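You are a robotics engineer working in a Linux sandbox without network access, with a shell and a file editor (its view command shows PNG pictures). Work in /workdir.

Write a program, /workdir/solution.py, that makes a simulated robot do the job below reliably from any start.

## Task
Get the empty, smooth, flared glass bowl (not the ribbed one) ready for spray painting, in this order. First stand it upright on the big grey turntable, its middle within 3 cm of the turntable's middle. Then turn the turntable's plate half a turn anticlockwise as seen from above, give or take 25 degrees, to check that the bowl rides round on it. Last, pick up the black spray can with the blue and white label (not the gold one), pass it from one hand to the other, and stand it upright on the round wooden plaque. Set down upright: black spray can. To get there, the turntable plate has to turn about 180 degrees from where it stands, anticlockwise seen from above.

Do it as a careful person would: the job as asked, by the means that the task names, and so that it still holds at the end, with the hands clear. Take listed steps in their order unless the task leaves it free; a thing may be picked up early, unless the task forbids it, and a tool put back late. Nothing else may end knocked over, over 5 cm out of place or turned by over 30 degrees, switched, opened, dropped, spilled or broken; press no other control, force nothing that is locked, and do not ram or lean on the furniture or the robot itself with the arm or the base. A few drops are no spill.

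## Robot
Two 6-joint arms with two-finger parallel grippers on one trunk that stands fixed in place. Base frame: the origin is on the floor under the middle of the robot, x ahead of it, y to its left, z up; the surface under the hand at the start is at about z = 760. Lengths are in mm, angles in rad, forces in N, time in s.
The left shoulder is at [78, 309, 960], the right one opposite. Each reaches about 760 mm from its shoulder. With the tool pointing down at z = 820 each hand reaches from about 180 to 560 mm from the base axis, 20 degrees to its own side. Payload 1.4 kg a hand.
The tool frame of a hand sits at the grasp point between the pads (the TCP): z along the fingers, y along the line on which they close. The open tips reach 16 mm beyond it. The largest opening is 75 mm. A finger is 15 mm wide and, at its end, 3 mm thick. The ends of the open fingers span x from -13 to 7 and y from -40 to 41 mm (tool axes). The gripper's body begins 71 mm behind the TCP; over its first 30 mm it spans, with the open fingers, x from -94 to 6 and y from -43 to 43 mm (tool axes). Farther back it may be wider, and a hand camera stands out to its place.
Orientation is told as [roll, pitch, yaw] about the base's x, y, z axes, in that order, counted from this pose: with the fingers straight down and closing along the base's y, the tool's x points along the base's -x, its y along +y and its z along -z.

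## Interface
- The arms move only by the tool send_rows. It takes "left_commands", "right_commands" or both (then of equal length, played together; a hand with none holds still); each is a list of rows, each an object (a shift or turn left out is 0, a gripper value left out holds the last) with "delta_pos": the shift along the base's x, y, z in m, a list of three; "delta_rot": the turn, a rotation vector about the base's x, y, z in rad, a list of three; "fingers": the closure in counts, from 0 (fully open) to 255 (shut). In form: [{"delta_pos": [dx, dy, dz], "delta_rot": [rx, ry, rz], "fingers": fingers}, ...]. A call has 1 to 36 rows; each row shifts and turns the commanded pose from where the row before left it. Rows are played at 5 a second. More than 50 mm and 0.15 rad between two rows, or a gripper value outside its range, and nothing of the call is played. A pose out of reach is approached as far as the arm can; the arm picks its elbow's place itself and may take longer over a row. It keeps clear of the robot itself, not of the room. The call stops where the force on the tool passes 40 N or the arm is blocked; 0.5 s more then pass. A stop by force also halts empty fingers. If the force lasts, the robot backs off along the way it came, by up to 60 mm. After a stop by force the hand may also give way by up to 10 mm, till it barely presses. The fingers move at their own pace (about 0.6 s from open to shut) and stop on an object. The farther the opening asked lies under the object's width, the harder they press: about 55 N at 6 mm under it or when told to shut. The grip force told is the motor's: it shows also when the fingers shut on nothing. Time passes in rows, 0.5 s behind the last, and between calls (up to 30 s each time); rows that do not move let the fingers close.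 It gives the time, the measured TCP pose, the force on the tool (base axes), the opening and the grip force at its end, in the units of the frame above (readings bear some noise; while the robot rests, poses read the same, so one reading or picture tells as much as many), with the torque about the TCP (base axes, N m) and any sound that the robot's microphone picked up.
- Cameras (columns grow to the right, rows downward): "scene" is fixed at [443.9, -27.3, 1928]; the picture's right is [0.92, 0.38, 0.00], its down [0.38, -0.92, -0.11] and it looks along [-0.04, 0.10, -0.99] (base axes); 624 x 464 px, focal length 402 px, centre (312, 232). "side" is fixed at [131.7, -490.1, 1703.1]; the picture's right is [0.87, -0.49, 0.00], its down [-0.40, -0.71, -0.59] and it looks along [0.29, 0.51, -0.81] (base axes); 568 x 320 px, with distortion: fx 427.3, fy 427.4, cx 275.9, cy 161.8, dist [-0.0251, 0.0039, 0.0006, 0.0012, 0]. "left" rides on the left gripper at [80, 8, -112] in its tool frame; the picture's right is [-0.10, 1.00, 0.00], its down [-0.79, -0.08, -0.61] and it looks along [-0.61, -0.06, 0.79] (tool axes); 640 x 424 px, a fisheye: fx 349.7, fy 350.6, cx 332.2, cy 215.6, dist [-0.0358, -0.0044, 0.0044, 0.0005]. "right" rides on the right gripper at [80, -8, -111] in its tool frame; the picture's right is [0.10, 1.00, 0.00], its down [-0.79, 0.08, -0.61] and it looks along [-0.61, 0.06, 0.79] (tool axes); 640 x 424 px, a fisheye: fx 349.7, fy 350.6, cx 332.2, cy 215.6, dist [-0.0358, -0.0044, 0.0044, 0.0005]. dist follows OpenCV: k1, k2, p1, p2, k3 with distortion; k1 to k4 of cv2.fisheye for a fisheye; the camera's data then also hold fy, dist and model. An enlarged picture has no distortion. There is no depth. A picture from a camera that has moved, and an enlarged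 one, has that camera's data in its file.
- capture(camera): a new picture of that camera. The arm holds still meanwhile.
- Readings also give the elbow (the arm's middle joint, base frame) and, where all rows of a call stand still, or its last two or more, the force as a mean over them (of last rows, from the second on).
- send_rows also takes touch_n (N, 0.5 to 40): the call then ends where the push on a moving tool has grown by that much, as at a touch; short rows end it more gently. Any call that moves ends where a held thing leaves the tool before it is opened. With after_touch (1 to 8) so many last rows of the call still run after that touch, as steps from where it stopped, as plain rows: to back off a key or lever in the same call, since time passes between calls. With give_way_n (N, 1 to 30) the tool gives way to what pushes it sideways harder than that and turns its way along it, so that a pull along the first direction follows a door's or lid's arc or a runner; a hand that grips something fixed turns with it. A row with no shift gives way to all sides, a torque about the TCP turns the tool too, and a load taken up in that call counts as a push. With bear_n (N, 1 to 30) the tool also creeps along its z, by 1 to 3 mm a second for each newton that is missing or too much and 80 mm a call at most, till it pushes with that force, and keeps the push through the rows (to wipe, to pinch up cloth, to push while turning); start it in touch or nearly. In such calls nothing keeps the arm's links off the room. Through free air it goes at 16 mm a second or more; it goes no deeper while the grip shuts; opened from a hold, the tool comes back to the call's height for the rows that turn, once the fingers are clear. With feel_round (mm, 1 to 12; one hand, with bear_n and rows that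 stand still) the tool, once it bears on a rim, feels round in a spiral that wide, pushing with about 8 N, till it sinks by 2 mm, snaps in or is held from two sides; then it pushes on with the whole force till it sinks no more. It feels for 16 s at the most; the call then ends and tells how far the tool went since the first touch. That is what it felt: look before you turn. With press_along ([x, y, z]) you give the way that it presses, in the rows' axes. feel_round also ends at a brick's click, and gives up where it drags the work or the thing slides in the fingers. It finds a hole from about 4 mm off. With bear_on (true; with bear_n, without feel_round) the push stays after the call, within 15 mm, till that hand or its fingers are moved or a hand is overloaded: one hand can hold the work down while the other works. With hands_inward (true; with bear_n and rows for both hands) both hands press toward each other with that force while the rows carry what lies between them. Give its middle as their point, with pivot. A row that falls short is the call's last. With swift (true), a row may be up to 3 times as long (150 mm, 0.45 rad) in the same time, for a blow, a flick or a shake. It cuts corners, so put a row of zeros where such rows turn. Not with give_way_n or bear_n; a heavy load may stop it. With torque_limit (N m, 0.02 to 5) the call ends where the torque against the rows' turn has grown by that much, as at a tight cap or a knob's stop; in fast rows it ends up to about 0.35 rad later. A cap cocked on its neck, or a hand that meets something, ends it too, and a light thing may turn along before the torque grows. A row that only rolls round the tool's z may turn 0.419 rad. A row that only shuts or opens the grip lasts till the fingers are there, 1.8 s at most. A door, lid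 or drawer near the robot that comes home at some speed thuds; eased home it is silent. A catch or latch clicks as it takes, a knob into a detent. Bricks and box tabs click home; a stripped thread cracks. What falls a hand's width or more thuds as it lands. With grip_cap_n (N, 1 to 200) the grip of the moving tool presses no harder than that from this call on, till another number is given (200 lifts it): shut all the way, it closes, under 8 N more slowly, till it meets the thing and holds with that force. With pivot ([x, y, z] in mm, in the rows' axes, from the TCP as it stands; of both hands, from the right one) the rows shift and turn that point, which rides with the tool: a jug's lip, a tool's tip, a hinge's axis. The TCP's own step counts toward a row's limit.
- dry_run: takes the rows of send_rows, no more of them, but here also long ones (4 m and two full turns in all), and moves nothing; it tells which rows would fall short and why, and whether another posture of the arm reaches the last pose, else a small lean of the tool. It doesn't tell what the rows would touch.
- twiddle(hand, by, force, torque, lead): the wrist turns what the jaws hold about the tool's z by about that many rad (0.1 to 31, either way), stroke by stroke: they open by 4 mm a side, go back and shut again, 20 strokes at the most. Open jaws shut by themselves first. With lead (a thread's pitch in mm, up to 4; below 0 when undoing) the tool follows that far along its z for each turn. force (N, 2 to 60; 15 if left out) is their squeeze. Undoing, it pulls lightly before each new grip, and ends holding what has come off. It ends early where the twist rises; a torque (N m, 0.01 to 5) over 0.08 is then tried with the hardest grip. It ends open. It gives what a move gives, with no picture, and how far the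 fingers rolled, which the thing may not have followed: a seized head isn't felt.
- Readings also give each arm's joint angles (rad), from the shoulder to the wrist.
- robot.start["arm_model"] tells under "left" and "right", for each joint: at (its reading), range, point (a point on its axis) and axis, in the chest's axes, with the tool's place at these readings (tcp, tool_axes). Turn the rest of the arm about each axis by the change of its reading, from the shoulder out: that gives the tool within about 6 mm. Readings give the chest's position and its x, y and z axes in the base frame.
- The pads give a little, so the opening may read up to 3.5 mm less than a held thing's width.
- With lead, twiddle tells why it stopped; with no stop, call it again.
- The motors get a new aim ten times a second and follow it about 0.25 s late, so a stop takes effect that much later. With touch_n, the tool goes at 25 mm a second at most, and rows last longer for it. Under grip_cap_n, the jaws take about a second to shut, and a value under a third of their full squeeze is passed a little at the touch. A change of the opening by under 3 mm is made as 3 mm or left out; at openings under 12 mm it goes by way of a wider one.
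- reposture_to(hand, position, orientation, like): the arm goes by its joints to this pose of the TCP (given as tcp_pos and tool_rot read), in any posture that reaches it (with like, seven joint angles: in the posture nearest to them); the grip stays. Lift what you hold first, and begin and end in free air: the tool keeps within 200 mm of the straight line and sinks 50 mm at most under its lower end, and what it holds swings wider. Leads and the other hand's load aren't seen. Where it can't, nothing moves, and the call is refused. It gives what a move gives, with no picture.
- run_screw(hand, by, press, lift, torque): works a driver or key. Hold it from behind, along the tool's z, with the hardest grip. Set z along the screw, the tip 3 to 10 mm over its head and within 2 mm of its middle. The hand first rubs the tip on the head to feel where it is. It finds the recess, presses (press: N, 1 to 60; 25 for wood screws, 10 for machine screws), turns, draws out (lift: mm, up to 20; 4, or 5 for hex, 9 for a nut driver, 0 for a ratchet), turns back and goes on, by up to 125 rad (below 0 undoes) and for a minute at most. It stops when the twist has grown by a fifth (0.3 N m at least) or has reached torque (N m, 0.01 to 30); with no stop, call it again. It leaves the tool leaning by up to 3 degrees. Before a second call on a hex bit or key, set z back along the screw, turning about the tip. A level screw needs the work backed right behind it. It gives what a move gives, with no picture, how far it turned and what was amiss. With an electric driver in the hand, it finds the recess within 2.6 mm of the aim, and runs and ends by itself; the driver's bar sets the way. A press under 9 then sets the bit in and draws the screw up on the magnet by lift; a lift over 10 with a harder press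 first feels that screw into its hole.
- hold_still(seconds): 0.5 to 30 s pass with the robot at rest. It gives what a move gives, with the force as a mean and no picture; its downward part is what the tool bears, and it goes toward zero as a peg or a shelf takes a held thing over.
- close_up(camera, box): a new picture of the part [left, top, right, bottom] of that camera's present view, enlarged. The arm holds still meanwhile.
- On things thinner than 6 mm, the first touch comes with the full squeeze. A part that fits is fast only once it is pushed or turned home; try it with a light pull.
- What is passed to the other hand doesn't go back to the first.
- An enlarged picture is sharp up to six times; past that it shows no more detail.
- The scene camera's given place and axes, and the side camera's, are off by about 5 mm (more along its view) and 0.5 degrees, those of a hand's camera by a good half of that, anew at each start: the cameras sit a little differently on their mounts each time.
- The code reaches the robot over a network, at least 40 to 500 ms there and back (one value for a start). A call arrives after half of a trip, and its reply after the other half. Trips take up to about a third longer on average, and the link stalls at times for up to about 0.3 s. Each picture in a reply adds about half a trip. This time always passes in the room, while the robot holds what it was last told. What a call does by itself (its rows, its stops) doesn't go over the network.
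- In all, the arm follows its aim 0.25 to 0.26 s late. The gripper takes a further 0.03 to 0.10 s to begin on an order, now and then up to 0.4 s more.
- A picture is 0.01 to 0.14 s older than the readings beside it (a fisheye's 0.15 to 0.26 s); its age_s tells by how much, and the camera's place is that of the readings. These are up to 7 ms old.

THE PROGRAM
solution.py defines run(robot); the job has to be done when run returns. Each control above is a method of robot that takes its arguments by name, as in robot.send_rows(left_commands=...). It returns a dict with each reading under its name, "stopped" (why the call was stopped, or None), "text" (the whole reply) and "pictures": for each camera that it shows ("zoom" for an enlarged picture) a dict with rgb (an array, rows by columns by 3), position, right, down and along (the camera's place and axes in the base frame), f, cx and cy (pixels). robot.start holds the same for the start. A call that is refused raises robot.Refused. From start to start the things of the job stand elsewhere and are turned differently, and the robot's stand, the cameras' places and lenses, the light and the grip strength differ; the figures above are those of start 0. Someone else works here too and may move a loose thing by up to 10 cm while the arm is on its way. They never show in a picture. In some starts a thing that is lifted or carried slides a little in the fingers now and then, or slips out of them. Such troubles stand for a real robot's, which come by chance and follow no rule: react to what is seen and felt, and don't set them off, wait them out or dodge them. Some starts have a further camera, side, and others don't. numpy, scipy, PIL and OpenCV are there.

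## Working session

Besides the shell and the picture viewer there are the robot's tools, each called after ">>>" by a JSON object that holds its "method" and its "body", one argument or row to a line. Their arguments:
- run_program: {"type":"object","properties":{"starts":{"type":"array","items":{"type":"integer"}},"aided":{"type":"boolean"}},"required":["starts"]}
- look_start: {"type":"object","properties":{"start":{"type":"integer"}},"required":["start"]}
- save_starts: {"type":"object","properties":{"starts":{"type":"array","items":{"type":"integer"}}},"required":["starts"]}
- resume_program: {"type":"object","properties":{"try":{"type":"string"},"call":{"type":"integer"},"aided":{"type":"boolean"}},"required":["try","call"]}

Start 0 reads:
time_s: 0.0
left_tcp_pos: [278.0, 438.7, 995.9]
left_tool_rot: [0.009, 0.002, 0.0]
left_force: [-0.9, 0.0, 0.5]
left_moment: [-0.01, 0.01, 0.0]
left_grip_width: 74.9
left_gripper_force: 0.0
left_joint angles: [-0.483, 0.091, 0.0, 1.667, 1.381, 1.58, -0.482]
left_elbow: [98.8, 319.9, 1223.1]
right_tcp_pos: [296.0, -152.2, 996.6]
right_tool_rot: [0.007, 0.0, 0.0]
right_force: [-0.2, 0.4, 0.5]
right_moment: [0.03, 0.0, -0.02]
right_grip_width: 74.9
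right_gripper_force: 0.0
right_joint angles: [0.482, 0.168, 0.0, 1.576, 1.393, 1.564, 0.482]
right_elbow: [117.1, -270.1, 1220.1]
chest position: [-0.1, -0.0, 959.9]
chest axes: [[1.0, -0.0002, 0.0], [0.0002, 1.0, 0.0], [0.0, 0.0, 1.0]]
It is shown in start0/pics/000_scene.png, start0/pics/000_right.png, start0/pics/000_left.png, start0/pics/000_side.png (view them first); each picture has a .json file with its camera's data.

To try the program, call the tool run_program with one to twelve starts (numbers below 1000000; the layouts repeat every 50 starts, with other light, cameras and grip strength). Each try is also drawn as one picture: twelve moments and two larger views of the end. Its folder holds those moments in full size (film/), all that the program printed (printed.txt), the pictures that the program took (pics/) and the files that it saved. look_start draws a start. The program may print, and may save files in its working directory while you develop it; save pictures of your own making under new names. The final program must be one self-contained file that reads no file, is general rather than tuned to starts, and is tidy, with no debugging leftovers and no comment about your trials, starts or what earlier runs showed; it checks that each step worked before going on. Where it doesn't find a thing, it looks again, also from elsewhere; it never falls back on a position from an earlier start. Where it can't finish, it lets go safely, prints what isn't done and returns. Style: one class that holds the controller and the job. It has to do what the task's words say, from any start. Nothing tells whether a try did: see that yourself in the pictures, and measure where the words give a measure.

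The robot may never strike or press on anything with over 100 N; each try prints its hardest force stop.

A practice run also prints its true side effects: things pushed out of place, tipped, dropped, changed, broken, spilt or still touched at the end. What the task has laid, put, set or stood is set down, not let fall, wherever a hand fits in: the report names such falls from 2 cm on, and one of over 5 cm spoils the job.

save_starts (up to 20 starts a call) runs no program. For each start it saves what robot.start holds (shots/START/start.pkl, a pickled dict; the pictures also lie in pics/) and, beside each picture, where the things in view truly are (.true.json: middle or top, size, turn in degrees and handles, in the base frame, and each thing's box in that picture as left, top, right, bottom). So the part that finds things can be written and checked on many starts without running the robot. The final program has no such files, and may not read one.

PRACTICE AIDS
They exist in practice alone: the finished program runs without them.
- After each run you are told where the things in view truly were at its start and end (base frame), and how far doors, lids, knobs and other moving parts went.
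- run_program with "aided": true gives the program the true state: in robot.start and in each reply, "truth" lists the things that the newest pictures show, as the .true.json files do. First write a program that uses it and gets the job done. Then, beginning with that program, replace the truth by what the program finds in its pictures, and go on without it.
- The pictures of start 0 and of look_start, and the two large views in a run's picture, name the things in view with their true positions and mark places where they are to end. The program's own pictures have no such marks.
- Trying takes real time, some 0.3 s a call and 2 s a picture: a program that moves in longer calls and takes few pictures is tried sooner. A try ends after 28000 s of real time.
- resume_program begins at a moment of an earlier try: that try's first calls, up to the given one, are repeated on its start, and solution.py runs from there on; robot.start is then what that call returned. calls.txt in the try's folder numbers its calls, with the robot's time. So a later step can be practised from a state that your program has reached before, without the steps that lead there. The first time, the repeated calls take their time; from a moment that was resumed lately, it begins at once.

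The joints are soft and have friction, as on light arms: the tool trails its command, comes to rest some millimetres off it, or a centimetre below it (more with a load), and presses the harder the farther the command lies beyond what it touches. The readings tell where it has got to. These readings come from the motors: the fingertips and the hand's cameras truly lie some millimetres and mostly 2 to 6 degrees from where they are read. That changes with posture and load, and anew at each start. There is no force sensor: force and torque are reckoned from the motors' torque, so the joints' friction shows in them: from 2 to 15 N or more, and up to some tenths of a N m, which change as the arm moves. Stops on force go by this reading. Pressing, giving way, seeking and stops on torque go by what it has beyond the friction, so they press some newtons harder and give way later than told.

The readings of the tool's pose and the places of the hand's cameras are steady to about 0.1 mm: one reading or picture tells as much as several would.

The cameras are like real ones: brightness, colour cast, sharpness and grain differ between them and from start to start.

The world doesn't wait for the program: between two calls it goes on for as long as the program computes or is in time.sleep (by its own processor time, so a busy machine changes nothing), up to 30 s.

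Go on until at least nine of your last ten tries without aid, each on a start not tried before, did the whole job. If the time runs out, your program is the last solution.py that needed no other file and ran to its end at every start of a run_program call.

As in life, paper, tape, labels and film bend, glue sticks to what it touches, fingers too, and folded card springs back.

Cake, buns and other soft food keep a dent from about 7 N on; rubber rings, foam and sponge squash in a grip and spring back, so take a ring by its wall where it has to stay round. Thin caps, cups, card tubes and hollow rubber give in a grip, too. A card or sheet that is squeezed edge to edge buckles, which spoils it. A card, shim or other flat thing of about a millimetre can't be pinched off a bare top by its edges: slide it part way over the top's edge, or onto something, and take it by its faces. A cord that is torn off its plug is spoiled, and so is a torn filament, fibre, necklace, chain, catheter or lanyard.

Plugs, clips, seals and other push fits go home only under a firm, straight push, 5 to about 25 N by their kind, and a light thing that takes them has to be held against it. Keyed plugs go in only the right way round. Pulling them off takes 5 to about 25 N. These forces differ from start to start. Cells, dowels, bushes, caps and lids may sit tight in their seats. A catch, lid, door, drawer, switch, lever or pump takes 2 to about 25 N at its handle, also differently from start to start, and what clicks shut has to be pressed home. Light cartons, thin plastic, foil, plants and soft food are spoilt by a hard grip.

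```bash
cd /workdir; ls -laR . | head -50; nproc; free -g; python3 -c "import cv2, numpy, scipy; print(cv2.__version__, numpy.__version__, scipy.__version__)"; python3 --version; pip list 2>/dev/null
```

```text
.:
total 16
drwxr-xr-x  4 agent agent 4096 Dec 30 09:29 .
drwxr-xr-x 22 root  root  4096 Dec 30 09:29 ..
drwxr-xr-x  2 agent agent 4096 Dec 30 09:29 pics
drwxr-xr-x  3 agent agent 4096 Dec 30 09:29 start0

./pics:
total 8
drwxr-xr-x 2 agent agent 4096 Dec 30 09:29 .
drwxr-xr-x 4 agent agent 4096 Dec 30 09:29 ..

./start0:
total 12
drwxr-xr-x 3 agent agent 4096 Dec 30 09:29 .
drwxr-xr-x 4 agent agent 4096 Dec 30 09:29 ..
drwxr-xr-x 2 agent agent 4096 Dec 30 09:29 pics

./start0/pics:
total 1524
drwxr-xr-x 2 agent agent   4096 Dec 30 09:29 .
drwxr-xr-x 3 agent agent   4096 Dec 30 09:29 ..
-rw-r--r-- 1 agent agent    271 Jan  1  1970 000_left.json
-rw-r--r-- 1 agent agent 359502 Jan  1  1970 000_left.png
-rw-r--r-- 1 agent agent    274 Jan  1  1970 000_right.json
-rw-r--r-- 1 agent agent 382115 Jan  1  1970 000_right.png
-rw-r--r-- 1 agent agent    191 Jan  1  1970 000_scene.json
-rw-r--r-- 1 agent agent 469383 Jan  1  1970 000_scene.png
-rw-r--r-- 1 agent agent    275 Jan  1  1970 000_side.json
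-rw-r--r-- 1 agent agent 317383 Jan  1  1970 000_side.png
2
               total        used        free      shared  buff/cache   available
Mem:               3           0           3           0           0           3
Swap:              0           0           0
4.12.0 2.3.5 1.16.1
Python 3.13.15
```

View /workdir/start0/pics/000_scene.png

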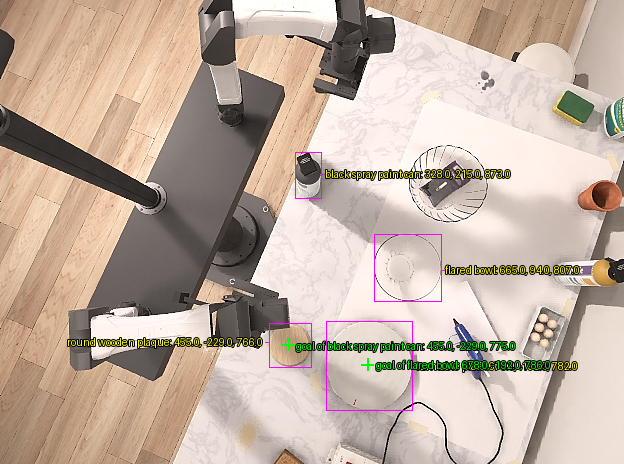

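View /workdir/start0/pics/000_side.png

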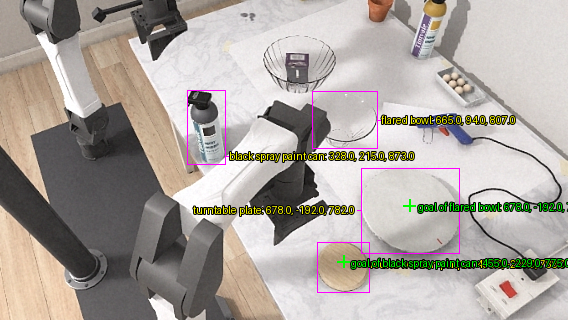

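View /workdir/start0/pics/000_left.png

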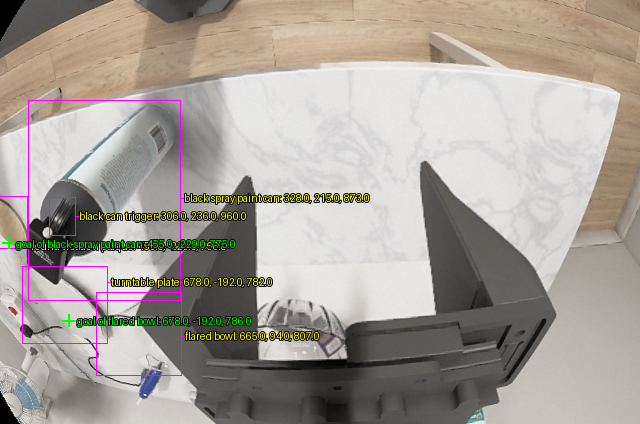

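View /workdir/start0/pics/000_right.png

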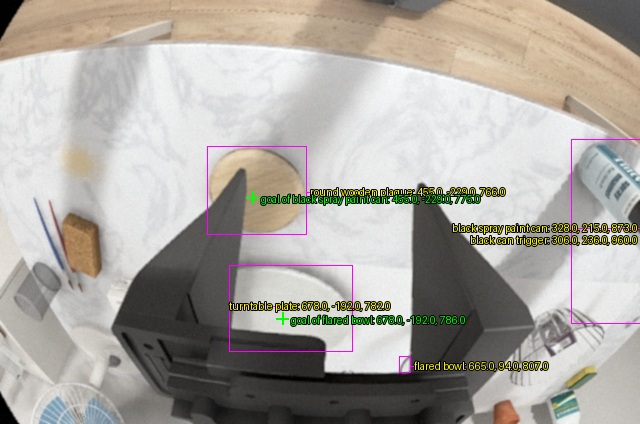

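>>> {"method": "save_starts", "body": {
  "starts": [0,1,2,3,4,5,6,7,8,9,10,11,12,13,14,15,16,17,18,19]
}}

```text
shots/0: start.pkl, pics/000_scene.true.json, pics/000_right.true.json, pics/000_left.true.json, pics/000_side.true.json
shots/1: start.pkl, pics/000_scene.true.json, pics/000_right.true.json, pics/000_left.true.json, pics/000_side.true.json
shots/2: start.pkl, pics/000_scene.true.json, pics/000_right.true.json, pics/000_left.true.json, pics/000_side.true.json
shots/3: start.pkl, pics/000_scene.true.json, pics/000_right.true.json, pics/000_left.true.json, pics/000_side.true.json
shots/4: start.pkl, pics/000_scene.true.json, pics/000_right.true.json, pics/000_left.true.json, pics/000_side.true.json
shots/5: start.pkl, pics/000_scene.true.json, pics/000_right.true.json, pics/000_left.true.json, pics/000_side.true.json
shots/6: start.pkl, pics/000_scene.true.json, pics/000_right.true.json, pics/000_left.true.json, pics/000_side.true.json
shots/7: start.pkl, pics/000_scene.true.json, pics/000_right.true.json, pics/000_left.true.json, pics/000_side.true.json
shots/8: start.pkl, pics/000_scene.true.json, pics/000_right.true.json, pics/000_left.true.json, pics/000_side.true.json
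shots/9: start.pkl, pics/000_scene.true.json, pics/000_right.true.json, pics/000_left.true.json, pics/000_side.true.json
shots/10: start.pkl, pics/000_scene.true.json, pics/000_right.true.json, pics/000_left.true.json, pics/000_side.true.json
shots/11: start.pkl, pics/000_scene.true.json, pics/000_right.true.json, pics/000_left.true.json, pics/000_side.true.json
shots/12: start.pkl, pics/000_scene.true.json, pics/000_right.true.json, pics/000_left.true.json, pics/000_side.true.json
shots/13: start.pkl, pics/000_scene.true.json, pics/000_right.true.json, pics/000_left.true.json, pics/000_side.true.json
shots/14: start.pkl, pics/000_scene.true.json, pics/000_right.true.json, pics/000_left.true.json, pics/000_side.true.json
shots/15: start.pkl, pics/000_scene.true.json, pics/000_right.true.json, pics/000_left.true.json, pics/000_side.true.json
shots/16: start.pkl, pics/000_scene.true.json, pics/000_right.true.json, pics/000_left.true.json, pics/000_side.true.json
shots/17: start.pkl, pics/000_scene.true.json, pics/000_right.true.json, pics/000_left.true.json, pics/000_side.true.json
shots/18: start.pkl, pics/000_scene.true.json, pics/000_right.true.json, pics/000_left.true.json, pics/000_side.true.json
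shots/19: start.pkl, pics/000_scene.true.json, pics/000_right.true.json, pics/000_left.true.json, pics/000_side.true.json
```

```bash
cd /workdir; cat start0/pics/*.json; ls -R shots | head -30
```

```text
{"position": [199.2, 445.1, 1107.9], "right": [0.097, 0.9952, 0.0094], "down": [0.7888, -0.0827, 0.6091], "along": [0.607, -0.0516, -0.793], "f": 349.7, "cx": 332.2, "cy": 215.6, "fy": 350.6, "dist": [-0.0358, -0.0044, 0.0044, 0.0005], "model": "fisheye", "age_s": 0.216}{"position": [215.9, -161.3, 1107.0], "right": [-0.0982, 0.9951, 0.0085], "down": [0.7876, 0.0725, 0.6121], "along": [0.6084, 0.0668, -0.7908], "f": 349.7, "cx": 332.2, "cy": 215.6, "fy": 350.6, "dist": [-0.0358, -0.0044, 0.0044, 0.0005], "model": "fisheye", "age_s": 0.225}{"position": [443.9, -27.3, 1928.0], "right": [0.9242, 0.382, 0.0], "down": [0.3797, -0.9188, -0.1082], "along": [-0.0413, 0.1, -0.9941], "f": 401.7, "cx": 312.0, "cy": 232.0, "age_s": 0.022}{"position": [131.7, -490.1, 1703.1], "right": [0.8708, -0.4916, 0.0], "down": [-0.3987, -0.7062, -0.5851], "along": [0.2877, 0.5095, -0.8109], "f": 427.3, "cx": 275.9, "cy": 161.8, "fy": 427.4, "dist": [-0.0251, 0.0039, 0.0006, 0.0012, 0], "model": "radial", "age_s": 0.043}shots:
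0
1
10
11
12
13
14
15
16
17
18
19
2
3
4
5
6
7
8
9

shots/0:
pics
start.pkl

shots/0/pics:
000_left.json
000_left.png
000_left.true.json
```

```bash
cd /workdir; cat shots/0/pics/000_scene.true.json; echo; cat shots/0/pics/000_left.true.json; echo; python3 -c "
import pickle
d=pickle.load(open('shots/0/start.pkl','rb'))
for k,v in d.items():
    if k=='pictures':
        for c,p in v.items(): print(c,{a:(b.shape if a=='rgb' else b) for a,b in p.items()})
    else: print(k,repr(v))
"
```

```text
{"time_s": 0.0, "things": [{"name": "flared bowl", "centre": [665.0, 94.0, 807.0], "size": [180.0, 180.0, 94.0], "yaw": 68.0, "tilt": 0, "foot_top_z": [760.0, 854.0], "box": [374, 234, 441, 301]}, {"name": "turntable", "top": [678.0, -192.0, 786.0], "size": [220.0, 220.0], "yaw": -90.0}, {"name": "turntable plate", "centre": [678.0, -192.0, 782.0], "moves": "turns", "axis": [0.0, 0.0, 1.0], "pivot": [678.0, -192.0, 777.0], "now": 0.0, "shut_open": [0.0, 360.0], "box": [326, 321, 412, 410]}, {"name": "black spray paint can", "centre": [328.0, 215.0, 873.0], "size": [66.0, 66.0, 228.0], "yaw": -43.0, "tilt": 0, "foot_top_z": [760.0, 987.0], "box": [295, 152, 321, 198]}, {"name": "round wooden plaque", "centre": [455.0, -229.0, 766.0], "size": [120.0, 120.0, 12.0], "yaw": 119.0, "tilt": 0, "foot_top_z": [760.0, 772.0], "box": [269, 323, 311, 367]}, {"name": "black can trigger", "centre": [306.0, 236.0, 960.0], "moves": "turns", "axis": [-0.68, -0.73, 0.0], "pivot": [313.0, 229.0, 970.0], "now": -0.0, "shut_open": [0.0, 17.0]}]}
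{"time_s": 0.0, "things": [{"name": "flared bowl", "centre": [665.0, 94.0, 807.0], "size": [180.0, 180.0, 94.0], "yaw": 68.0, "tilt": 0, "foot_top_z": [760.0, 854.0], "box": [96, 292, 181, 375]}, {"name": "turntable", "top": [678.0, -192.0, 786.0], "size": [220.0, 220.0], "yaw": -90.0}, {"name": "turntable plate", "centre": [678.0, -192.0, 782.0], "moves": "turns", "axis": [0.0, 0.0, 1.0], "pivot": [678.0, -192.0, 777.0], "now": 0.0, "shut_open": [0.0, 360.0], "box": [22, 266, 107, 343]}, {"name": "black spray paint can", "centre": [328.0, 215.0, 873.0], "size": [66.0, 66.0, 228.0], "yaw": -43.0, "tilt": 0, "foot_top_z": [760.0, 987.0], "box": [28, 100, 180, 300]}, {"name": "round wooden plaque", "centre": [455.0, -229.0, 766.0], "size": [120.0, 120.0, 12.0], "yaw": 119.0, "tilt": 0, "foot_top_z": [760.0, 772.0], "box": [-11, 196, 27, 248]}, {"name": "black can trigger", "centre": [306.0, 236.0, 960.0], "moves": "turns", "axis": [-0.68, -0.73, 0.0], "pivot": [313.0, 229.0, 970.0], "now": -0.0, "shut_open": [0.0, 17.0], "box": [49, 197, 75, 235]}]}
stopped None
text 'time_s: 0.0\nleft_tcp_pos: [278.0, 438.7, 995.9]\nleft_tool_rot: [0.009, 0.002, 0.0]\nleft_force: [-0.9, 0.0, 0.5]\nleft_moment: [-0.01, 0.01, 0.0]\nleft_grip_width: 74.9\nleft_gripper_force: 0.0\nleft_joint angles: [-0.483, 0.091, 0.0, 1.667, 1.381, 1.58, -0.482]\nleft_elbow: [98.8, 319.9, 1223.1]\nright_tcp_pos: [296.0, -152.2, 996.6]\nright_tool_rot: [0.007, 0.0, 0.0]\nright_force: [-0.2, 0.4, 0.5]\nright_moment: [0.03, 0.0, -0.02]\nright_grip_width: 74.9\nright_gripper_force: 0.0\nright_joint angles: [0.482, 0.168, 0.0, 1.576, 1.393, 1.564, 0.482]\nright_elbow: [117.1, -270.1, 1220.1]\nchest position: [-0.1, -0.0, 959.9]\nchest axes: [[1.0, -0.0002, 0.0], [0.0002, 1.0, 0.0], [0.0, 0.0, 1.0]]'
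time_s 0.0
left_tcp_pos [278.0, 438.7, 995.9]
left_tool_rot [0.009, 0.002, 0.0]
left_force [-0.9, 0.0, 0.5]
left_moment [-0.01, 0.01, 0.0]
left_grip_width 74.9
left_gripper_force 0.0
left_joint angles [-0.483, 0.091, 0.0, 1.667, 1.381, 1.58, -0.482]
left_elbow [98.8, 319.9, 1223.1]
right_tcp_pos [296.0, -152.2, 996.6]
right_tool_rot [0.007, 0.0, 0.0]
right_force [-0.2, 0.4, 0.5]
right_moment [0.03, 0.0, -0.02]
right_grip_width 74.9
right_gripper_force 0.0
right_joint angles [0.482, 0.168, 0.0, 1.576, 1.393, 1.564, 0.482]
right_elbow [117.1, -270.1, 1220.1]
chest position [-0.1, -0.0, 959.9]
chest axes [[1.0, -0.0002, 0.0], [0.0002, 1.0, 0.0], [0.0, 0.0, 1.0]]
scene {'position': array([ 443.9,  -27.3, 1928. ]), 'right': array([0.9242, 0.382 , 0.    ]), 'down': array([ 0.3797, -0.9188, -0.1082]), 'along': array([-0.0413,  0.1   , -0.9941]), 'f': 401.7, 'cx': 312.0, 'cy': 232.0, 'age_s': 0.022, 'rgb': (464, 624, 3)}
right {'position': array([ 215.9, -161.3, 1107. ]), 'right': array([-0.0982,  0.9951,  0.0085]), 'down': array([0.7876, 0.0725, 0.6121]), 'along': array([ 0.6084,  0.0668, -0.7908]), 'f': 349.7, 'cx': 332.2, 'cy': 215.6, 'fy': 350.6, 'dist': array([-0.0358, -0.0044,  0.0044,  0.0005]), 'model': 'fisheye', 'age_s': 0.225, 'rgb': (424, 640, 3)}
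left {'position': array([ 199.2,  445.1, 1107.9]), 'right': array([0.097 , 0.9952, 0.0094]), 'down': array([ 0.7888, -0.0827,  0.6091]), 'along': array([ 0.607 , -0.0516, -0.793 ]), 'f': 349.7, 'cx': 332.2, 'cy': 215.6, 'fy': 350.6, 'dist': array([-0.0358, -0.0044,  0.0044,  0.0005]), 'model': 'fisheye', 'age_s': 0.216, 'rgb': (424, 640, 3)}
side {'position': array([ 131.7, -490.1, 1703.1]), 'right': array([ 0.8708, -0.4916,  0.    ]), 'down': array([-0.3987, -0.7062, -0.5851]), 'along': array([ 0.2877,  0.5095, -0.8109]), 'f': 427.3, 'cx': 275.9, 'cy': 161.8, 'fy': 427.4, 'dist': array([-0.0251,  0.0039,  0.0006,  0.0012,  0.    ]), 'model': 'radial', 'age_s': 0.043, 'rgb': (320, 568, 3)}
arm_model {'left': {'at': [-0.48276, 0.09093, 0.0, 1.66679, 1.38108, 1.57935, -0.48206], 'range': [[-2.58309, 3.01942], [-1.53589, 2.05949], [0.0, 0.0], [0.03491, 3.05433], [-1.53589, 1.53589], [0.03491, 3.10669], [-2.05949, 2.05949]], 'point': [[60.0, 300.0, -40.9], [77.7, 309.3, 0.0], [77.7, 309.3, 0.0], [99.0, 320.4, 262.9], [322.1, 437.3, 276.3], [357.2, 455.8, 202.5], [322.2, 437.8, 167.0]], 'axis': [[0.0, 0.0, -1.0], [-0.4642, 0.8857, 0.0], [0.0, 0.0, 0.0], [-0.4642, 0.8857, 0.0], [-0.4642, 0.8857, 0.0], [0.8857, 0.4642, 0.0028], [0.0015, -0.0088, 1.0]], 'slides': [False, False, False, False, False, False, False], 'tcp': [278.0, 438.9, 36.1], 'tool_axes': [[-1.0, -0.0007, 0.0015], [-0.0007, 1.0, 0.0088], [-0.0015, 0.0088, -1.0]]}, 'right': {'at': [0.48258, 0.16825, 0.0, 1.5769, 1.39295, 1.56451, 0.48154], 'range': [[-2.58309, 3.01942], [-1.53589, 2.05949], [0.0, 0.0], [0.03491, 3.05433], [-1.53589, 1.53589], [0.03491, 3.10669], [-2.05949, 2.05949]], 'point': [[60.0, -300.0, -40.9], [77.7, -290.7, 0.0], [77.7, -290.7, 0.0], [116.9, -270.2, 260.3], [339.8, -153.4, 276.9], [375.1, -135.0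, 203.0], [340.1, -153.0, 167.6]], 'axis': [[0.0, 0.0, 1.0], [-0.464, 0.8858, 0.0], [0.0, 0.0, 0.0], [-0.464, 0.8858, 0.0], [-0.464, 0.8858, 0.0], [-0.8858, -0.464, -0.0035], [0.0001, 0.0072, -1.0]], 'slides': [False, False, False, False, False, False, False], 'tcp': [296.1, -152.1, 36.6], 'tool_axes': [[-1.0, -0.001, -0.0001], [-0.001, 1.0, 0.0072], [0.0001, 0.0072, -1.0]]}}
```

>>> {"method": "save_starts", "body": {
  "starts": [20,21,22,23,24,25,26,27,28,29,30,31,32,33,34,35,36,37,38,39]
}}

```text
shots/20: start.pkl, pics/000_scene.true.json, pics/000_right.true.json, pics/000_left.true.json, pics/000_side.true.json
shots/21: start.pkl, pics/000_scene.true.json, pics/000_right.true.json, pics/000_left.true.json, pics/000_side.true.json
shots/22: start.pkl, pics/000_scene.true.json, pics/000_right.true.json, pics/000_left.true.json, pics/000_side.true.json
shots/23: start.pkl, pics/000_scene.true.json, pics/000_right.true.json, pics/000_left.true.json, pics/000_side.true.json
shots/24: start.pkl, pics/000_scene.true.json, pics/000_right.true.json, pics/000_left.true.json, pics/000_side.true.json
shots/25: start.pkl, pics/000_scene.true.json, pics/000_right.true.json, pics/000_left.true.json, pics/000_side.true.json
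shots/26: start.pkl, pics/000_scene.true.json, pics/000_right.true.json, pics/000_left.true.json, pics/000_side.true.json
shots/27: start.pkl, pics/000_scene.true.json, pics/000_right.true.json, pics/000_left.true.json, pics/000_side.true.json
shots/28: start.pkl, pics/000_scene.true.json, pics/000_right.true.json, pics/000_left.true.json, pics/000_side.true.json
shots/29: start.pkl, pics/000_scene.true.json, pics/000_right.true.json, pics/000_left.true.json, pics/000_side.true.json
shots/30: start.pkl, pics/000_scene.true.json, pics/000_right.true.json, pics/000_left.true.json, pics/000_side.true.json
shots/31: start.pkl, pics/000_scene.true.json, pics/000_right.true.json, pics/000_left.true.json, pics/000_side.true.json
shots/32: start.pkl, pics/000_scene.true.json, pics/000_right.true.json, pics/000_left.true.json, pics/000_side.true.json
shots/33: start.pkl, pics/000_scene.true.json, pics/000_right.true.json, pics/000_left.true.json, pics/000_side.true.json
shots/34: start.pkl, pics/000_scene.true.json, pics/000_right.true.json, pics/000_left.true.json, pics/000_side.true.json
shots/35: start.pkl, pics/000_scene.true.json, pics/000_right.true.json, pics/000_left.true.json, pics/000_side.true.json
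shots/36: start.pkl, pics/000_scene.true.json, pics/000_right.true.json, pics/000_left.true.json, pics/000_side.true.json
shots/37: start.pkl, pics/000_scene.true.json, pics/000_right.true.json, pics/000_left.true.json, pics/000_side.true.json
shots/38: start.pkl, pics/000_scene.true.json, pics/000_right.true.json, pics/000_left.true.json, pics/000_side.true.json
shots/39: start.pkl, pics/000_scene.true.json, pics/000_right.true.json, pics/000_left.true.json, pics/000_side.true.json
```

```bash
cd /workdir; mkdir -p dev tmp; cat > dev/summary.py <<'E'
import pickle, json, glob, sys, numpy as np
for s in sorted(int(x.split('/')[1]) for x in glob.glob('shots/*')):
    d=pickle.load(open(f'shots/{s}/start.pkl','rb'))
    T={}
    for f in glob.glob(f'shots/{s}/pics/*.true.json'):
        for t in json.load(open(f))['things']: T[t['name']]=t
    p=d['pictures']['scene']
    b=T['flared bowl'];tt=T['turntable'];c=T['black spray paint can'];q=T['round wooden plaque']
    print(s,'bowl',b['centre'],b['size'][1:],'tt',tt['top'],tt['size'][0],tt['yaw'],'can',c['centre'],c['size'][1:],c['yaw'],'plq',q['centre'],q['size'][1:],'cam',p['position'],p['f'],len(d['pictures']), [k for k in T if k not in ('flared bowl','turntable','turntable plate','black spray paint can','round wooden plaque','black can trigger')])
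E
python3 dev/summary.py | sed 's/\.0//g'
cat > dev/mont.py <<'E'
import sys, cv2, numpy as np
out=sys.argv[1]; cols=int(sys.argv[2]); sc=float(sys.argv[3]); fs=sys.argv[4:]
ims=[]
for f in fs:
    im=cv2.imread(f)
    if im is None: continue
    im=cv2.resize(im,None,fx=sc,fy=sc,interpolation=cv2.INTER_AREA if sc<1 else cv2.INTER_CUBIC)
    cv2.putText(im,f[-34:],(3,14),0,0.45,(0,0,255),1)
    ims.append(im)
h=max(i.shape[0] for i in ims); w=max(i.shape[1] for i in ims)
rows=(len(ims)+cols-1)//cols
M=np.zeros((rows*h,cols*w,3),np.uint8)
for k,i in enumerate(ims):
    M[k//cols*h:k//cols*h+i.shape[0],k%cols*w:k%cols*w+i.shape[1]]=i
cv2.imwrite(out,M)
E
python3 dev/mont.py tmp/m0.png 3 1 shots/{0,1,2,3,4,5}/pics/000_scene.png; python3 dev/mont.py tmp/m1.png 3 1 shots/{6,7,8,9,10,11}/pics/000_scene.png
```

```text
0 bowl [665, 94, 807] [180, 94] tt [678, -192, 786] 220 -90 can [328, 215, 873] [66, 228] -43 plq [455, -229, 766] [120, 12] cam [ 443.9  -27.3 1928. ] 401.7 4 []
1 bowl [670, 80, 807] [180, 94] tt [678, -192, 786] 220 -90 can [367, 219, 873] [66, 228] 98 plq [482, -140, 766] [120, 12] cam [ 434.6  308.9 1899.3] 637.4 4 []
2 bowl [613, 127, 807] [180, 94] tt [578, -142, 786] 220 -90 can [411, 218, 873] [66, 228] 124 plq [395, 69, 766] [120, 12] cam [ 530.9 -274.3 1743.7] 470.6 4 ['ribbed bowl']
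3 bowl [577, 38, 807] [180, 94] tt [578, -242, 786] 220 -90 can [367, 41, 873] [66, 228] -95 plq [295, -181, 766] [120, 12] cam [  85.8  -98.3 1866.4] 578.4 4 ['ribbed bowl', 'bag of wooden balls', 'sanding block']
4 bowl [544, -306, 807] [180, 94] tt [344, -544, 786] 220 -135 can [313, -96, 873] [66, 228] 40 plq [173, -243, 766] [120, 12] cam [ 378.9   -5.9 2259.3] 637.4 4 ['painting turntable']
5 bowl [726, -56, 807] [180, 94] tt [556, -191, 786] 220 -135 can [551, 271, 873] [66, 228] 36 plq [343, -47, 766] [120, 12] cam [ 567.   -30.1 1794.3] 444.2 4 ['sanding block', 'outlet switch', 'art brush', 'glue gun plug']
6 bowl [724, 125, 807] [180, 94] tt [678, -192, 786] 220 -90 can [356, 223, 873] [66, 228] 86 plq [399, -9, 766] [120, 12] cam [ 377.1  399.5 1868.5] 637.4 4 []
7 bowl [526, 142, 807] [180, 94] tt [528, -142, 786] 220 -90 can [212, 146, 873] [66, 228] -15 plq [298, -115, 766] [120, 12] cam [ 190.4  344.4 1870.4] 637.4 4 ['ribbed bowl', 'bag of wooden balls', 'outlet switch', 'sanding block']
8 bowl [629, 114, 807] [180, 94] tt [628, -192, 786] 220 -90 can [429, 242, 873] [66, 228] -120 plq [392, -236, 766] [120, 12] cam [ 476.8  333.3 1865.5] 615.1 4 ['ribbed bowl', 'bag of wooden balls']
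9 bowl [626, 18, 807] [180, 94] tt [628, -242, 786] 220 -90 can [439, 123, 873] [66, 228] 162 plq [381, -60, 766] [120, 12] cam [ 337.6  -44.3 1908.6] 528.6 4 ['ribbed bowl', 'bag of wooden balls']
10 bowl [595, 178, 807] [180, 94] tt [578, -142, 786] 220 -90 can [413, 154, 873] [66, 228] -160 plq [373, -123, 766] [120, 12] cam [ 571.9  375.8 1821.1] 611.4 4 ['ribbed bowl', 'bag of wooden balls']
11 bowl [565, 131, 807] [180, 94] tt [528, -142, 786] 220 -90 can [371, 167, 874] [66, 228] -114 plq [223, -149, 766] [120, 12] cam [ 119.2  264.3 1863.4] 637.4 4 ['ribbed bowl', 'bag of wooden balls', 'sanding block', 'outlet switch']
12 bowl [453, -327, 807] [180, 94] tt [273, -474, 786] 220 -135 can [412, 1, 873] [66, 228] -78 plq [250, -211, 766] [120, 12] cam [ 305.1 -443.  2206.2] 534.3 4 ['painting turntable', 'loaded glue stick', 'glue gun', 'glue gun trigger', 'sheet of paper', 'outlet switch']
13 bowl [723, 8, 807] [180, 94] tt [556, -191, 786] 220 -135 can [646, 177, 873] [66, 228] -20 plq [472, 188, 766] [120, 12] cam [ 598.1  111.1 1788.9] 547.4 4 ['sanding block', 'outlet switch', 'art brush']
14 bowl [592, 71, 807] [180, 94] tt [578, -192, 786] 220 -90 can [291, 116, 873] [66, 228] 26 plq [266, -158, 766] [120, 12] cam [ 245.7  169.4 1900.4] 451.9 4 ['ribbed bowl', 'bag of wooden balls']
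15 bowl [537, -8, 807] [180, 94] tt [578, -242, 786] 220 -90 can [386, 260, 873] [66, 228] 19 plq [327, -120, 766] [120, 12] cam [ 456.1  -55.4 1912.9] 479.8 4 ['ribbed bowl', 'bag of wooden balls']
16 bowl [706, 71, 807] [180, 94] tt [728, -242, 786] 220 -90 can [426, 194, 873] [66, 228] -51 plq [484, -209, 766] [120, 12] cam [ 567.6  -84.5 1925.8] 435.1 4 []
17 bowl [624, -120, 807] [180, 94] tt [414, -332, 786] 220 -135 can [465, 178, 873] [66, 228] -54 plq [414, -39, 766] [120, 12] cam [ 648.1  -22.6 1804.4] 622.2 4 ['outlet switch', 'glue gun plug', 'sanding block', 'loaded glue stick', 'glue gun', 'glue gun trigger', 'wire stand', 'glue gun cord', 'sheet of paper', 'art brush']
18 bowl [587, 60, 807] [180, 94] tt [628, -242, 786] 220 -90 can [382, 77, 873] [66, 228] 129 plq [423, -135, 766] [120, 12] cam [ 602.6  -30.1 1900.9] 418.4 4 ['ribbed bowl', 'bag of wooden balls']
19 bowl [690, -2, 807] [180, 94] tt [678, -292, 786] 220 -90 can [457, 208, 873] [66, 228] -162 plq [426, -315, 766] [120, 12] cam [ 414.6  258.9 1894.9] 517.9 4 ['painting turntable']
20 bowl [672, 20, 807] [180, 94] tt [678, -192, 786] 220 -90 can [384, 286, 873] [66, 228] -44 plq [419, -210, 766] [120, 12] cam [ 472.3  400.5 1859.3] 618.6 4 ['painting turntable']
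21 bowl [568, 187, 807] [180, 94] tt [578, -142, 786] 220 -90 can [392, 199, 873] [66, 228] 159 plq [324, 53, 766] [120, 12] cam [ 625.    69.2 1868.7] 487 4 ['ribbed bowl', 'bag of wooden balls']
22 bowl [631, 90, 807] [180, 94] tt [628, -142, 786] 220 -90 can [458, 262, 873] [66, 228] 115 plq [392, 87, 766] [120, 12] cam [ 516.9  207.5 1813.6] 637.4 4 []
23 bowl [673, 60, 807] [180, 94] tt [628, -192, 786] 220 -90 can [457, 193, 873] [66, 228] -71 plq [397, -105, 766] [120, 12] cam [ 334.8  363.3 1840.5] 637.4 4 ['painting turntable', 'ribbed bowl', 'bag of wooden balls']
24 bowl [671, 82, 807] [180, 94] tt [628, -142, 786] 220 -90 can [417, 246, 873] [66, 228] -139 plq [348, 79, 766] [120, 12] cam [ 602.9   34.1 1822.4] 461.2 4 []
25 bowl [658, 83, 807] [180, 94] tt [628, -242, 786] 220 -90 can [467, -15, 873] [66, 228] 16 plq [375, -220, 766] [120, 12] cam [ 326.5  111.1 1896.6] 637.4 4 ['ribbed bowl', 'bag of wooden balls']
26 bowl [589, 162, 807] [180, 94] tt [628, -142, 786] 220 -90 can [337, 94, 873] [66, 228] -92 plq [286, -73, 766] [120, 12] cam [ 206.2   90.1 1903.8] 392.7 4 ['ribbed bowl', 'bag of wooden balls']
27 bowl [602, 151, 807] [180, 94] tt [628, -142, 786] 220 -90 can [349, 341, 873] [66, 228] 147 plq [454, -78, 766] [120, 12] cam [ 2.2240e+02 -1.4000e+00  1.8789e+03] 591.3 4 ['ribbed bowl']
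28 bowl [676, 86, 807] [180, 94] tt [628, -242, 786] 220 -90 can [306, 215, 873] [66, 228] 29 plq [351, -136, 766] [120, 12] cam [ 646.2  145.2 1898.7] 546.5 4 ['ribbed bowl']
29 bowl [522, 124, 807] [180, 94] tt [578, -192, 786] 220 -90 can [327, 182, 873] [66, 228] 101 plq [333, -11, 766] [120, 12] cam [ 428.7  166.4 1908.4] 637.4 4 ['ribbed bowl', 'bag of wooden balls']
30 bowl [586, 167, 807] [180, 94] tt [628, -142, 786] 220 -90 can [403, 289, 873] [66, 228] -11 plq [421, -46, 766] [120, 12] cam [ 544.7  361.7 1855.7] 637.4 4 []
31 bowl [674, 7, 807] [180, 94] tt [628, -242, 786] 220 -90 can [392, 184, 873] [66, 228] 80 plq [436, -210, 766] [120, 12] cam [ 218.3  297.4 1840.6] 505.7 4 ['ribbed bowl', 'bag of wooden balls']
32 bowl [587, 84, 807] [180, 94] tt [578, -192, 786] 220 -90 can [278, 133, 873] [66, 228] 133 plq [393, -218, 766] [120, 12] cam [ 366.5  444.1 1835. ] 637.4 4 ['ribbed bowl', 'bag of wooden balls']
33 bowl [666, 174, 807] [180, 94] tt [628, -142, 786] 220 -90 can [332, 148, 873] [66, 228] -180 plq [345, -5, 766] [120, 12] cam [ 191.9  -23.9 1869. ] 538.1 4 ['ribbed bowl', 'bag of wooden balls']
34 bowl [616, 67, 807] [180, 94] tt [628, -192, 786] 220 -90 can [456, 245, 873] [66, 228] 106 plq [355, -108, 766] [120, 12] cam [ 517.3  -27.1 1854.2] 556.9 4 ['ribbed bowl']
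35 bowl [686, 146, 807] [180, 94] tt [728, -142, 786] 220 -90 can [427, 236, 873] [66, 228] 135 plq [518, -174, 766] [120, 12] cam [ 428.6  399.7 1853.6] 637.4 4 []
36 bowl [687, -21, 807] [180, 94] tt [556, -191, 786] 220 -135 can [515, 226, 873] [66, 228] 156 plq [408, 33, 766] [120, 12] cam [ 569.6  -72.2 1785. ] 468 4 ['sanding block', 'outlet switch', 'art brush', 'glue gun plug']
37 bowl [640, 144, 807] [180, 94] tt [628, -142, 786] 220 -90 can [362, 114, 873] [66, 228] 41 plq [452, -159, 766] [120, 12] cam [ 501.4  320.3 1864.6] 637.4 4 ['ribbed bowl', 'bag of wooden balls']
38 bowl [688, 1, 807] [180, 94] tt [556, -191, 786] 220 -135 can [759, 299, 873] [66, 228] -23 plq [376, -13, 766] [120, 12] cam [ 630.7   -7.1 1885.4] 494.1 4 ['sanding block', 'outlet switch', 'art brush']
39 bowl [744, -58, 807] [180, 94] tt [556, -262, 786] 220 -135 can [565, 241, 873] [66, 228] 113 plq [386, -21, 766] [120, 12] cam [ 475.4 -156.6 1823. ] 437.2 4 ['sanding block', 'outlet switch', 'art brush']
```

View /workdir/tmp/m0.png

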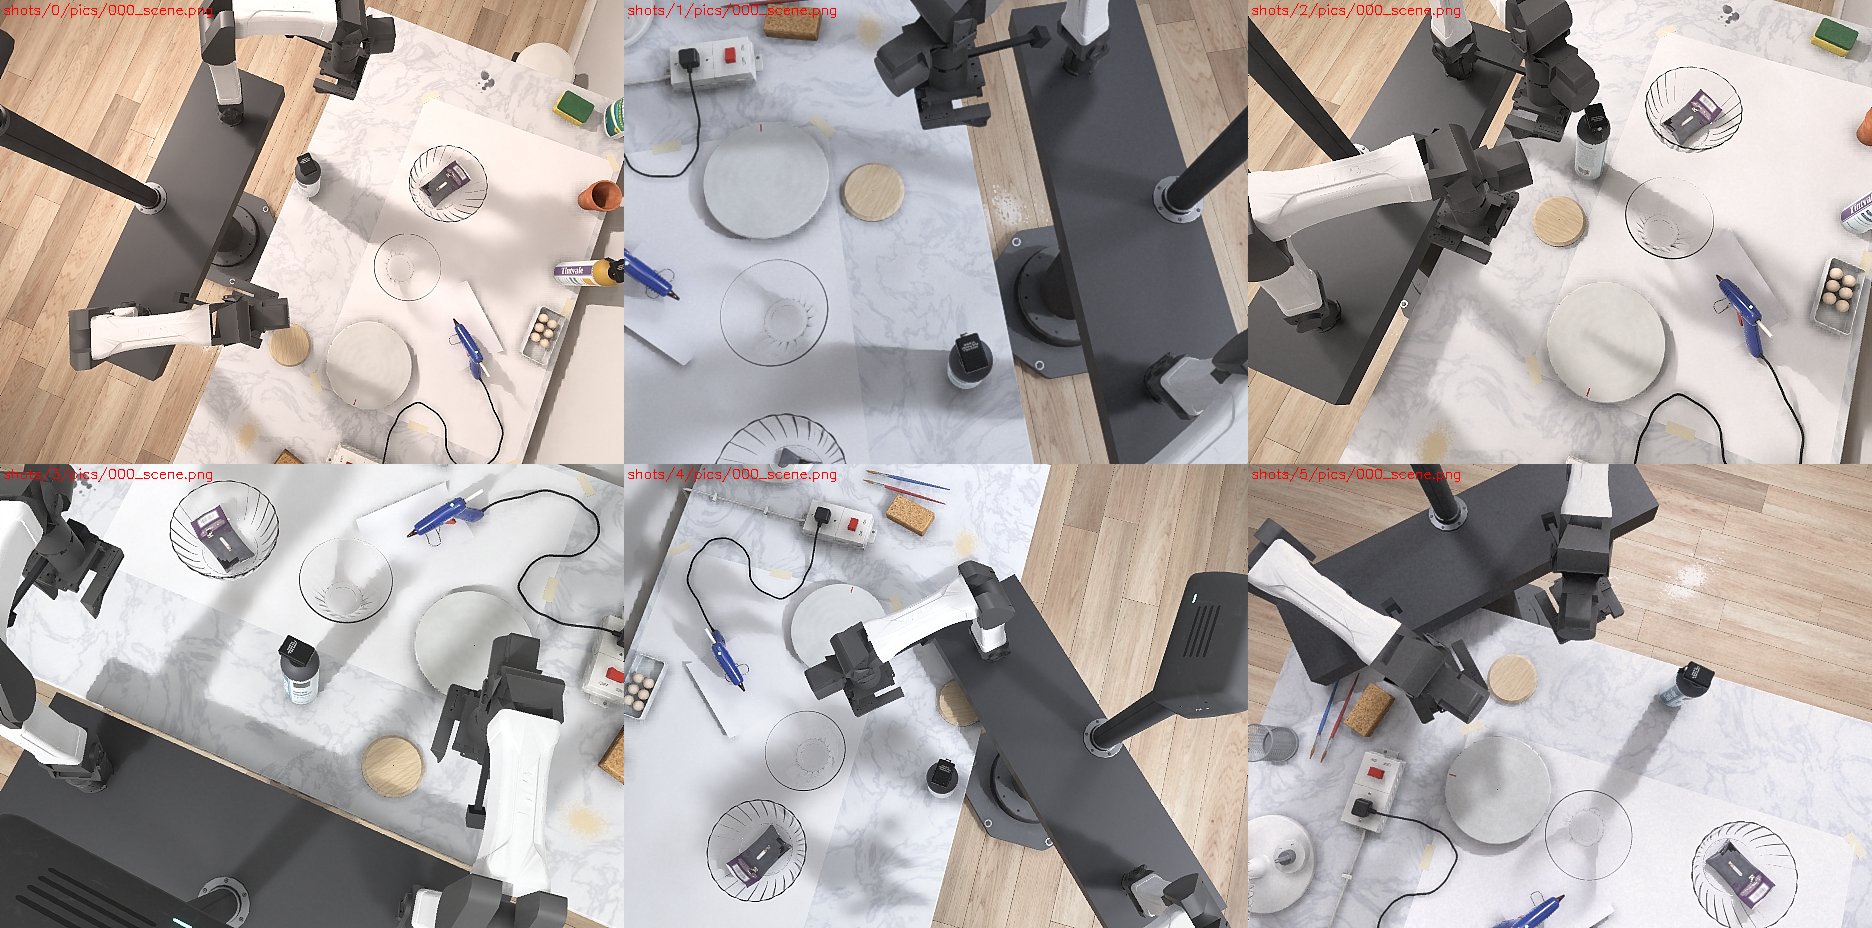

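View /workdir/tmp/m1.png

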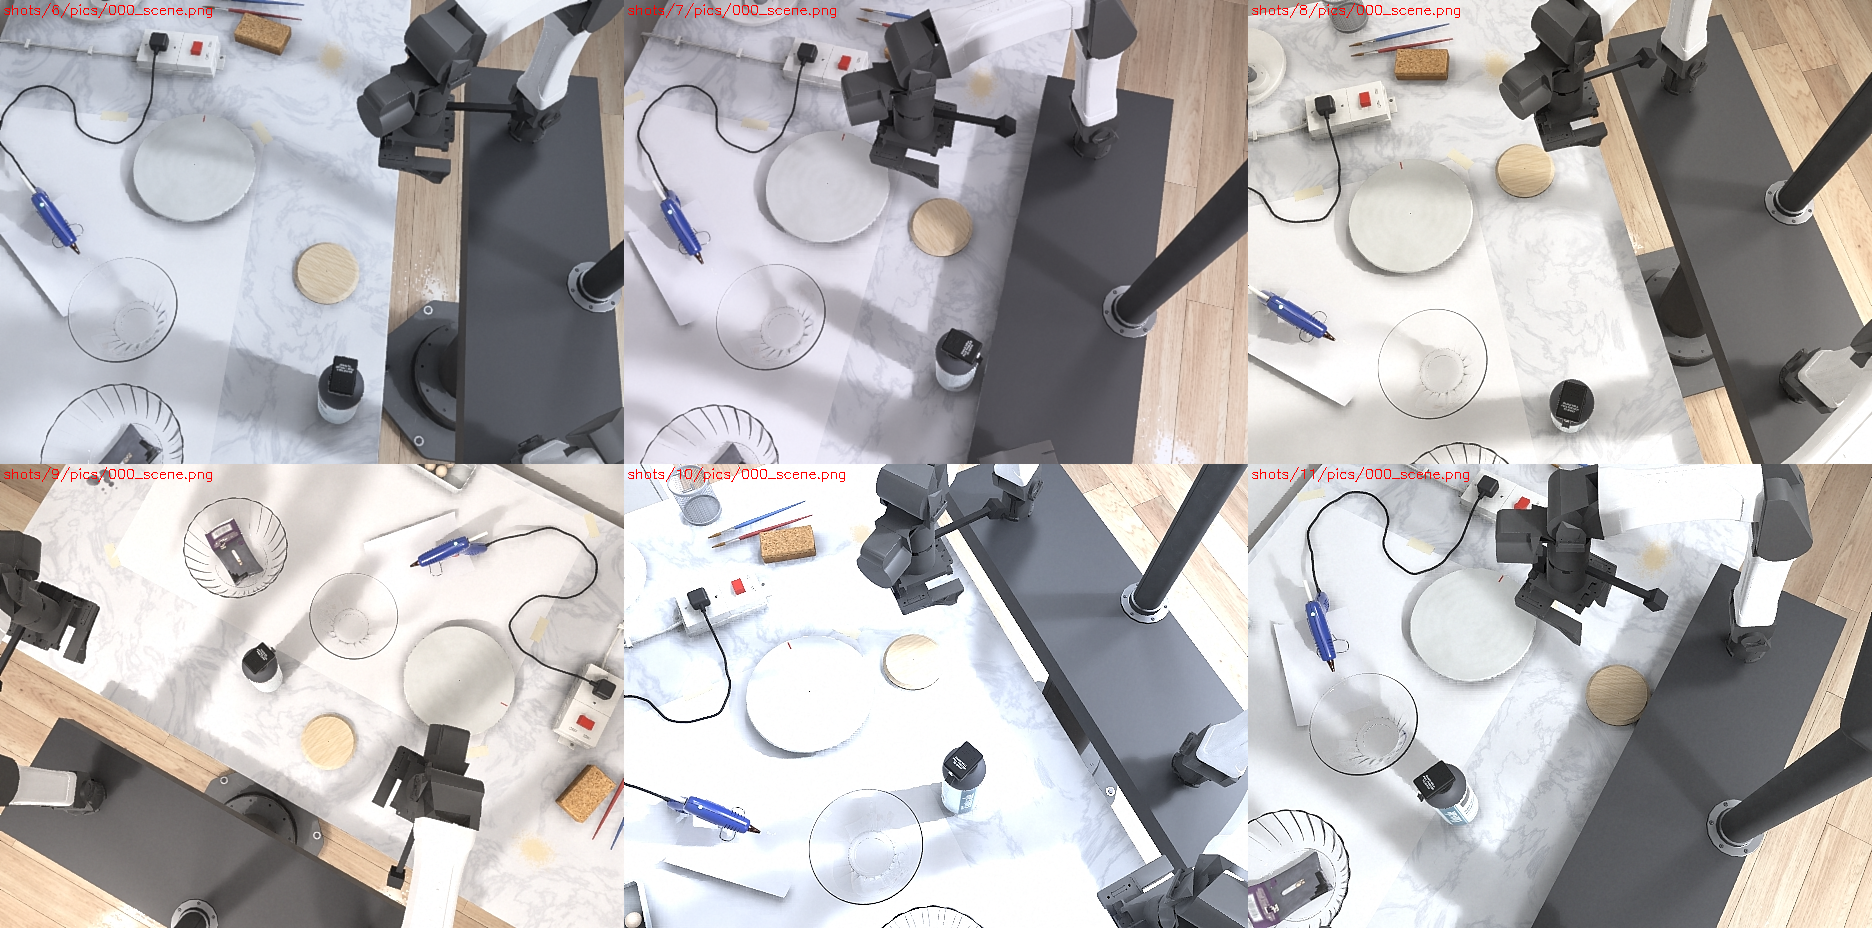

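```bash
cd /workdir; python3 dev/mont.py tmp/m0.png 4 0.75 shots/{12,13,14,15,16,17,18,19,20,21,22,23}/pics/000_scene.png; python3 dev/mont.py tmp/m1.png 4 0.75 shots/{24,25,26,27,28,29,30,31,32,33,34,35,36,37,38,39}/pics/000_scene.png; python3 dev/mont.py tmp/m2.png 3 1 shots/{1,4,5,10,12,13,17,38,39}/pics/000_side.png
```

```text
(no output)
```

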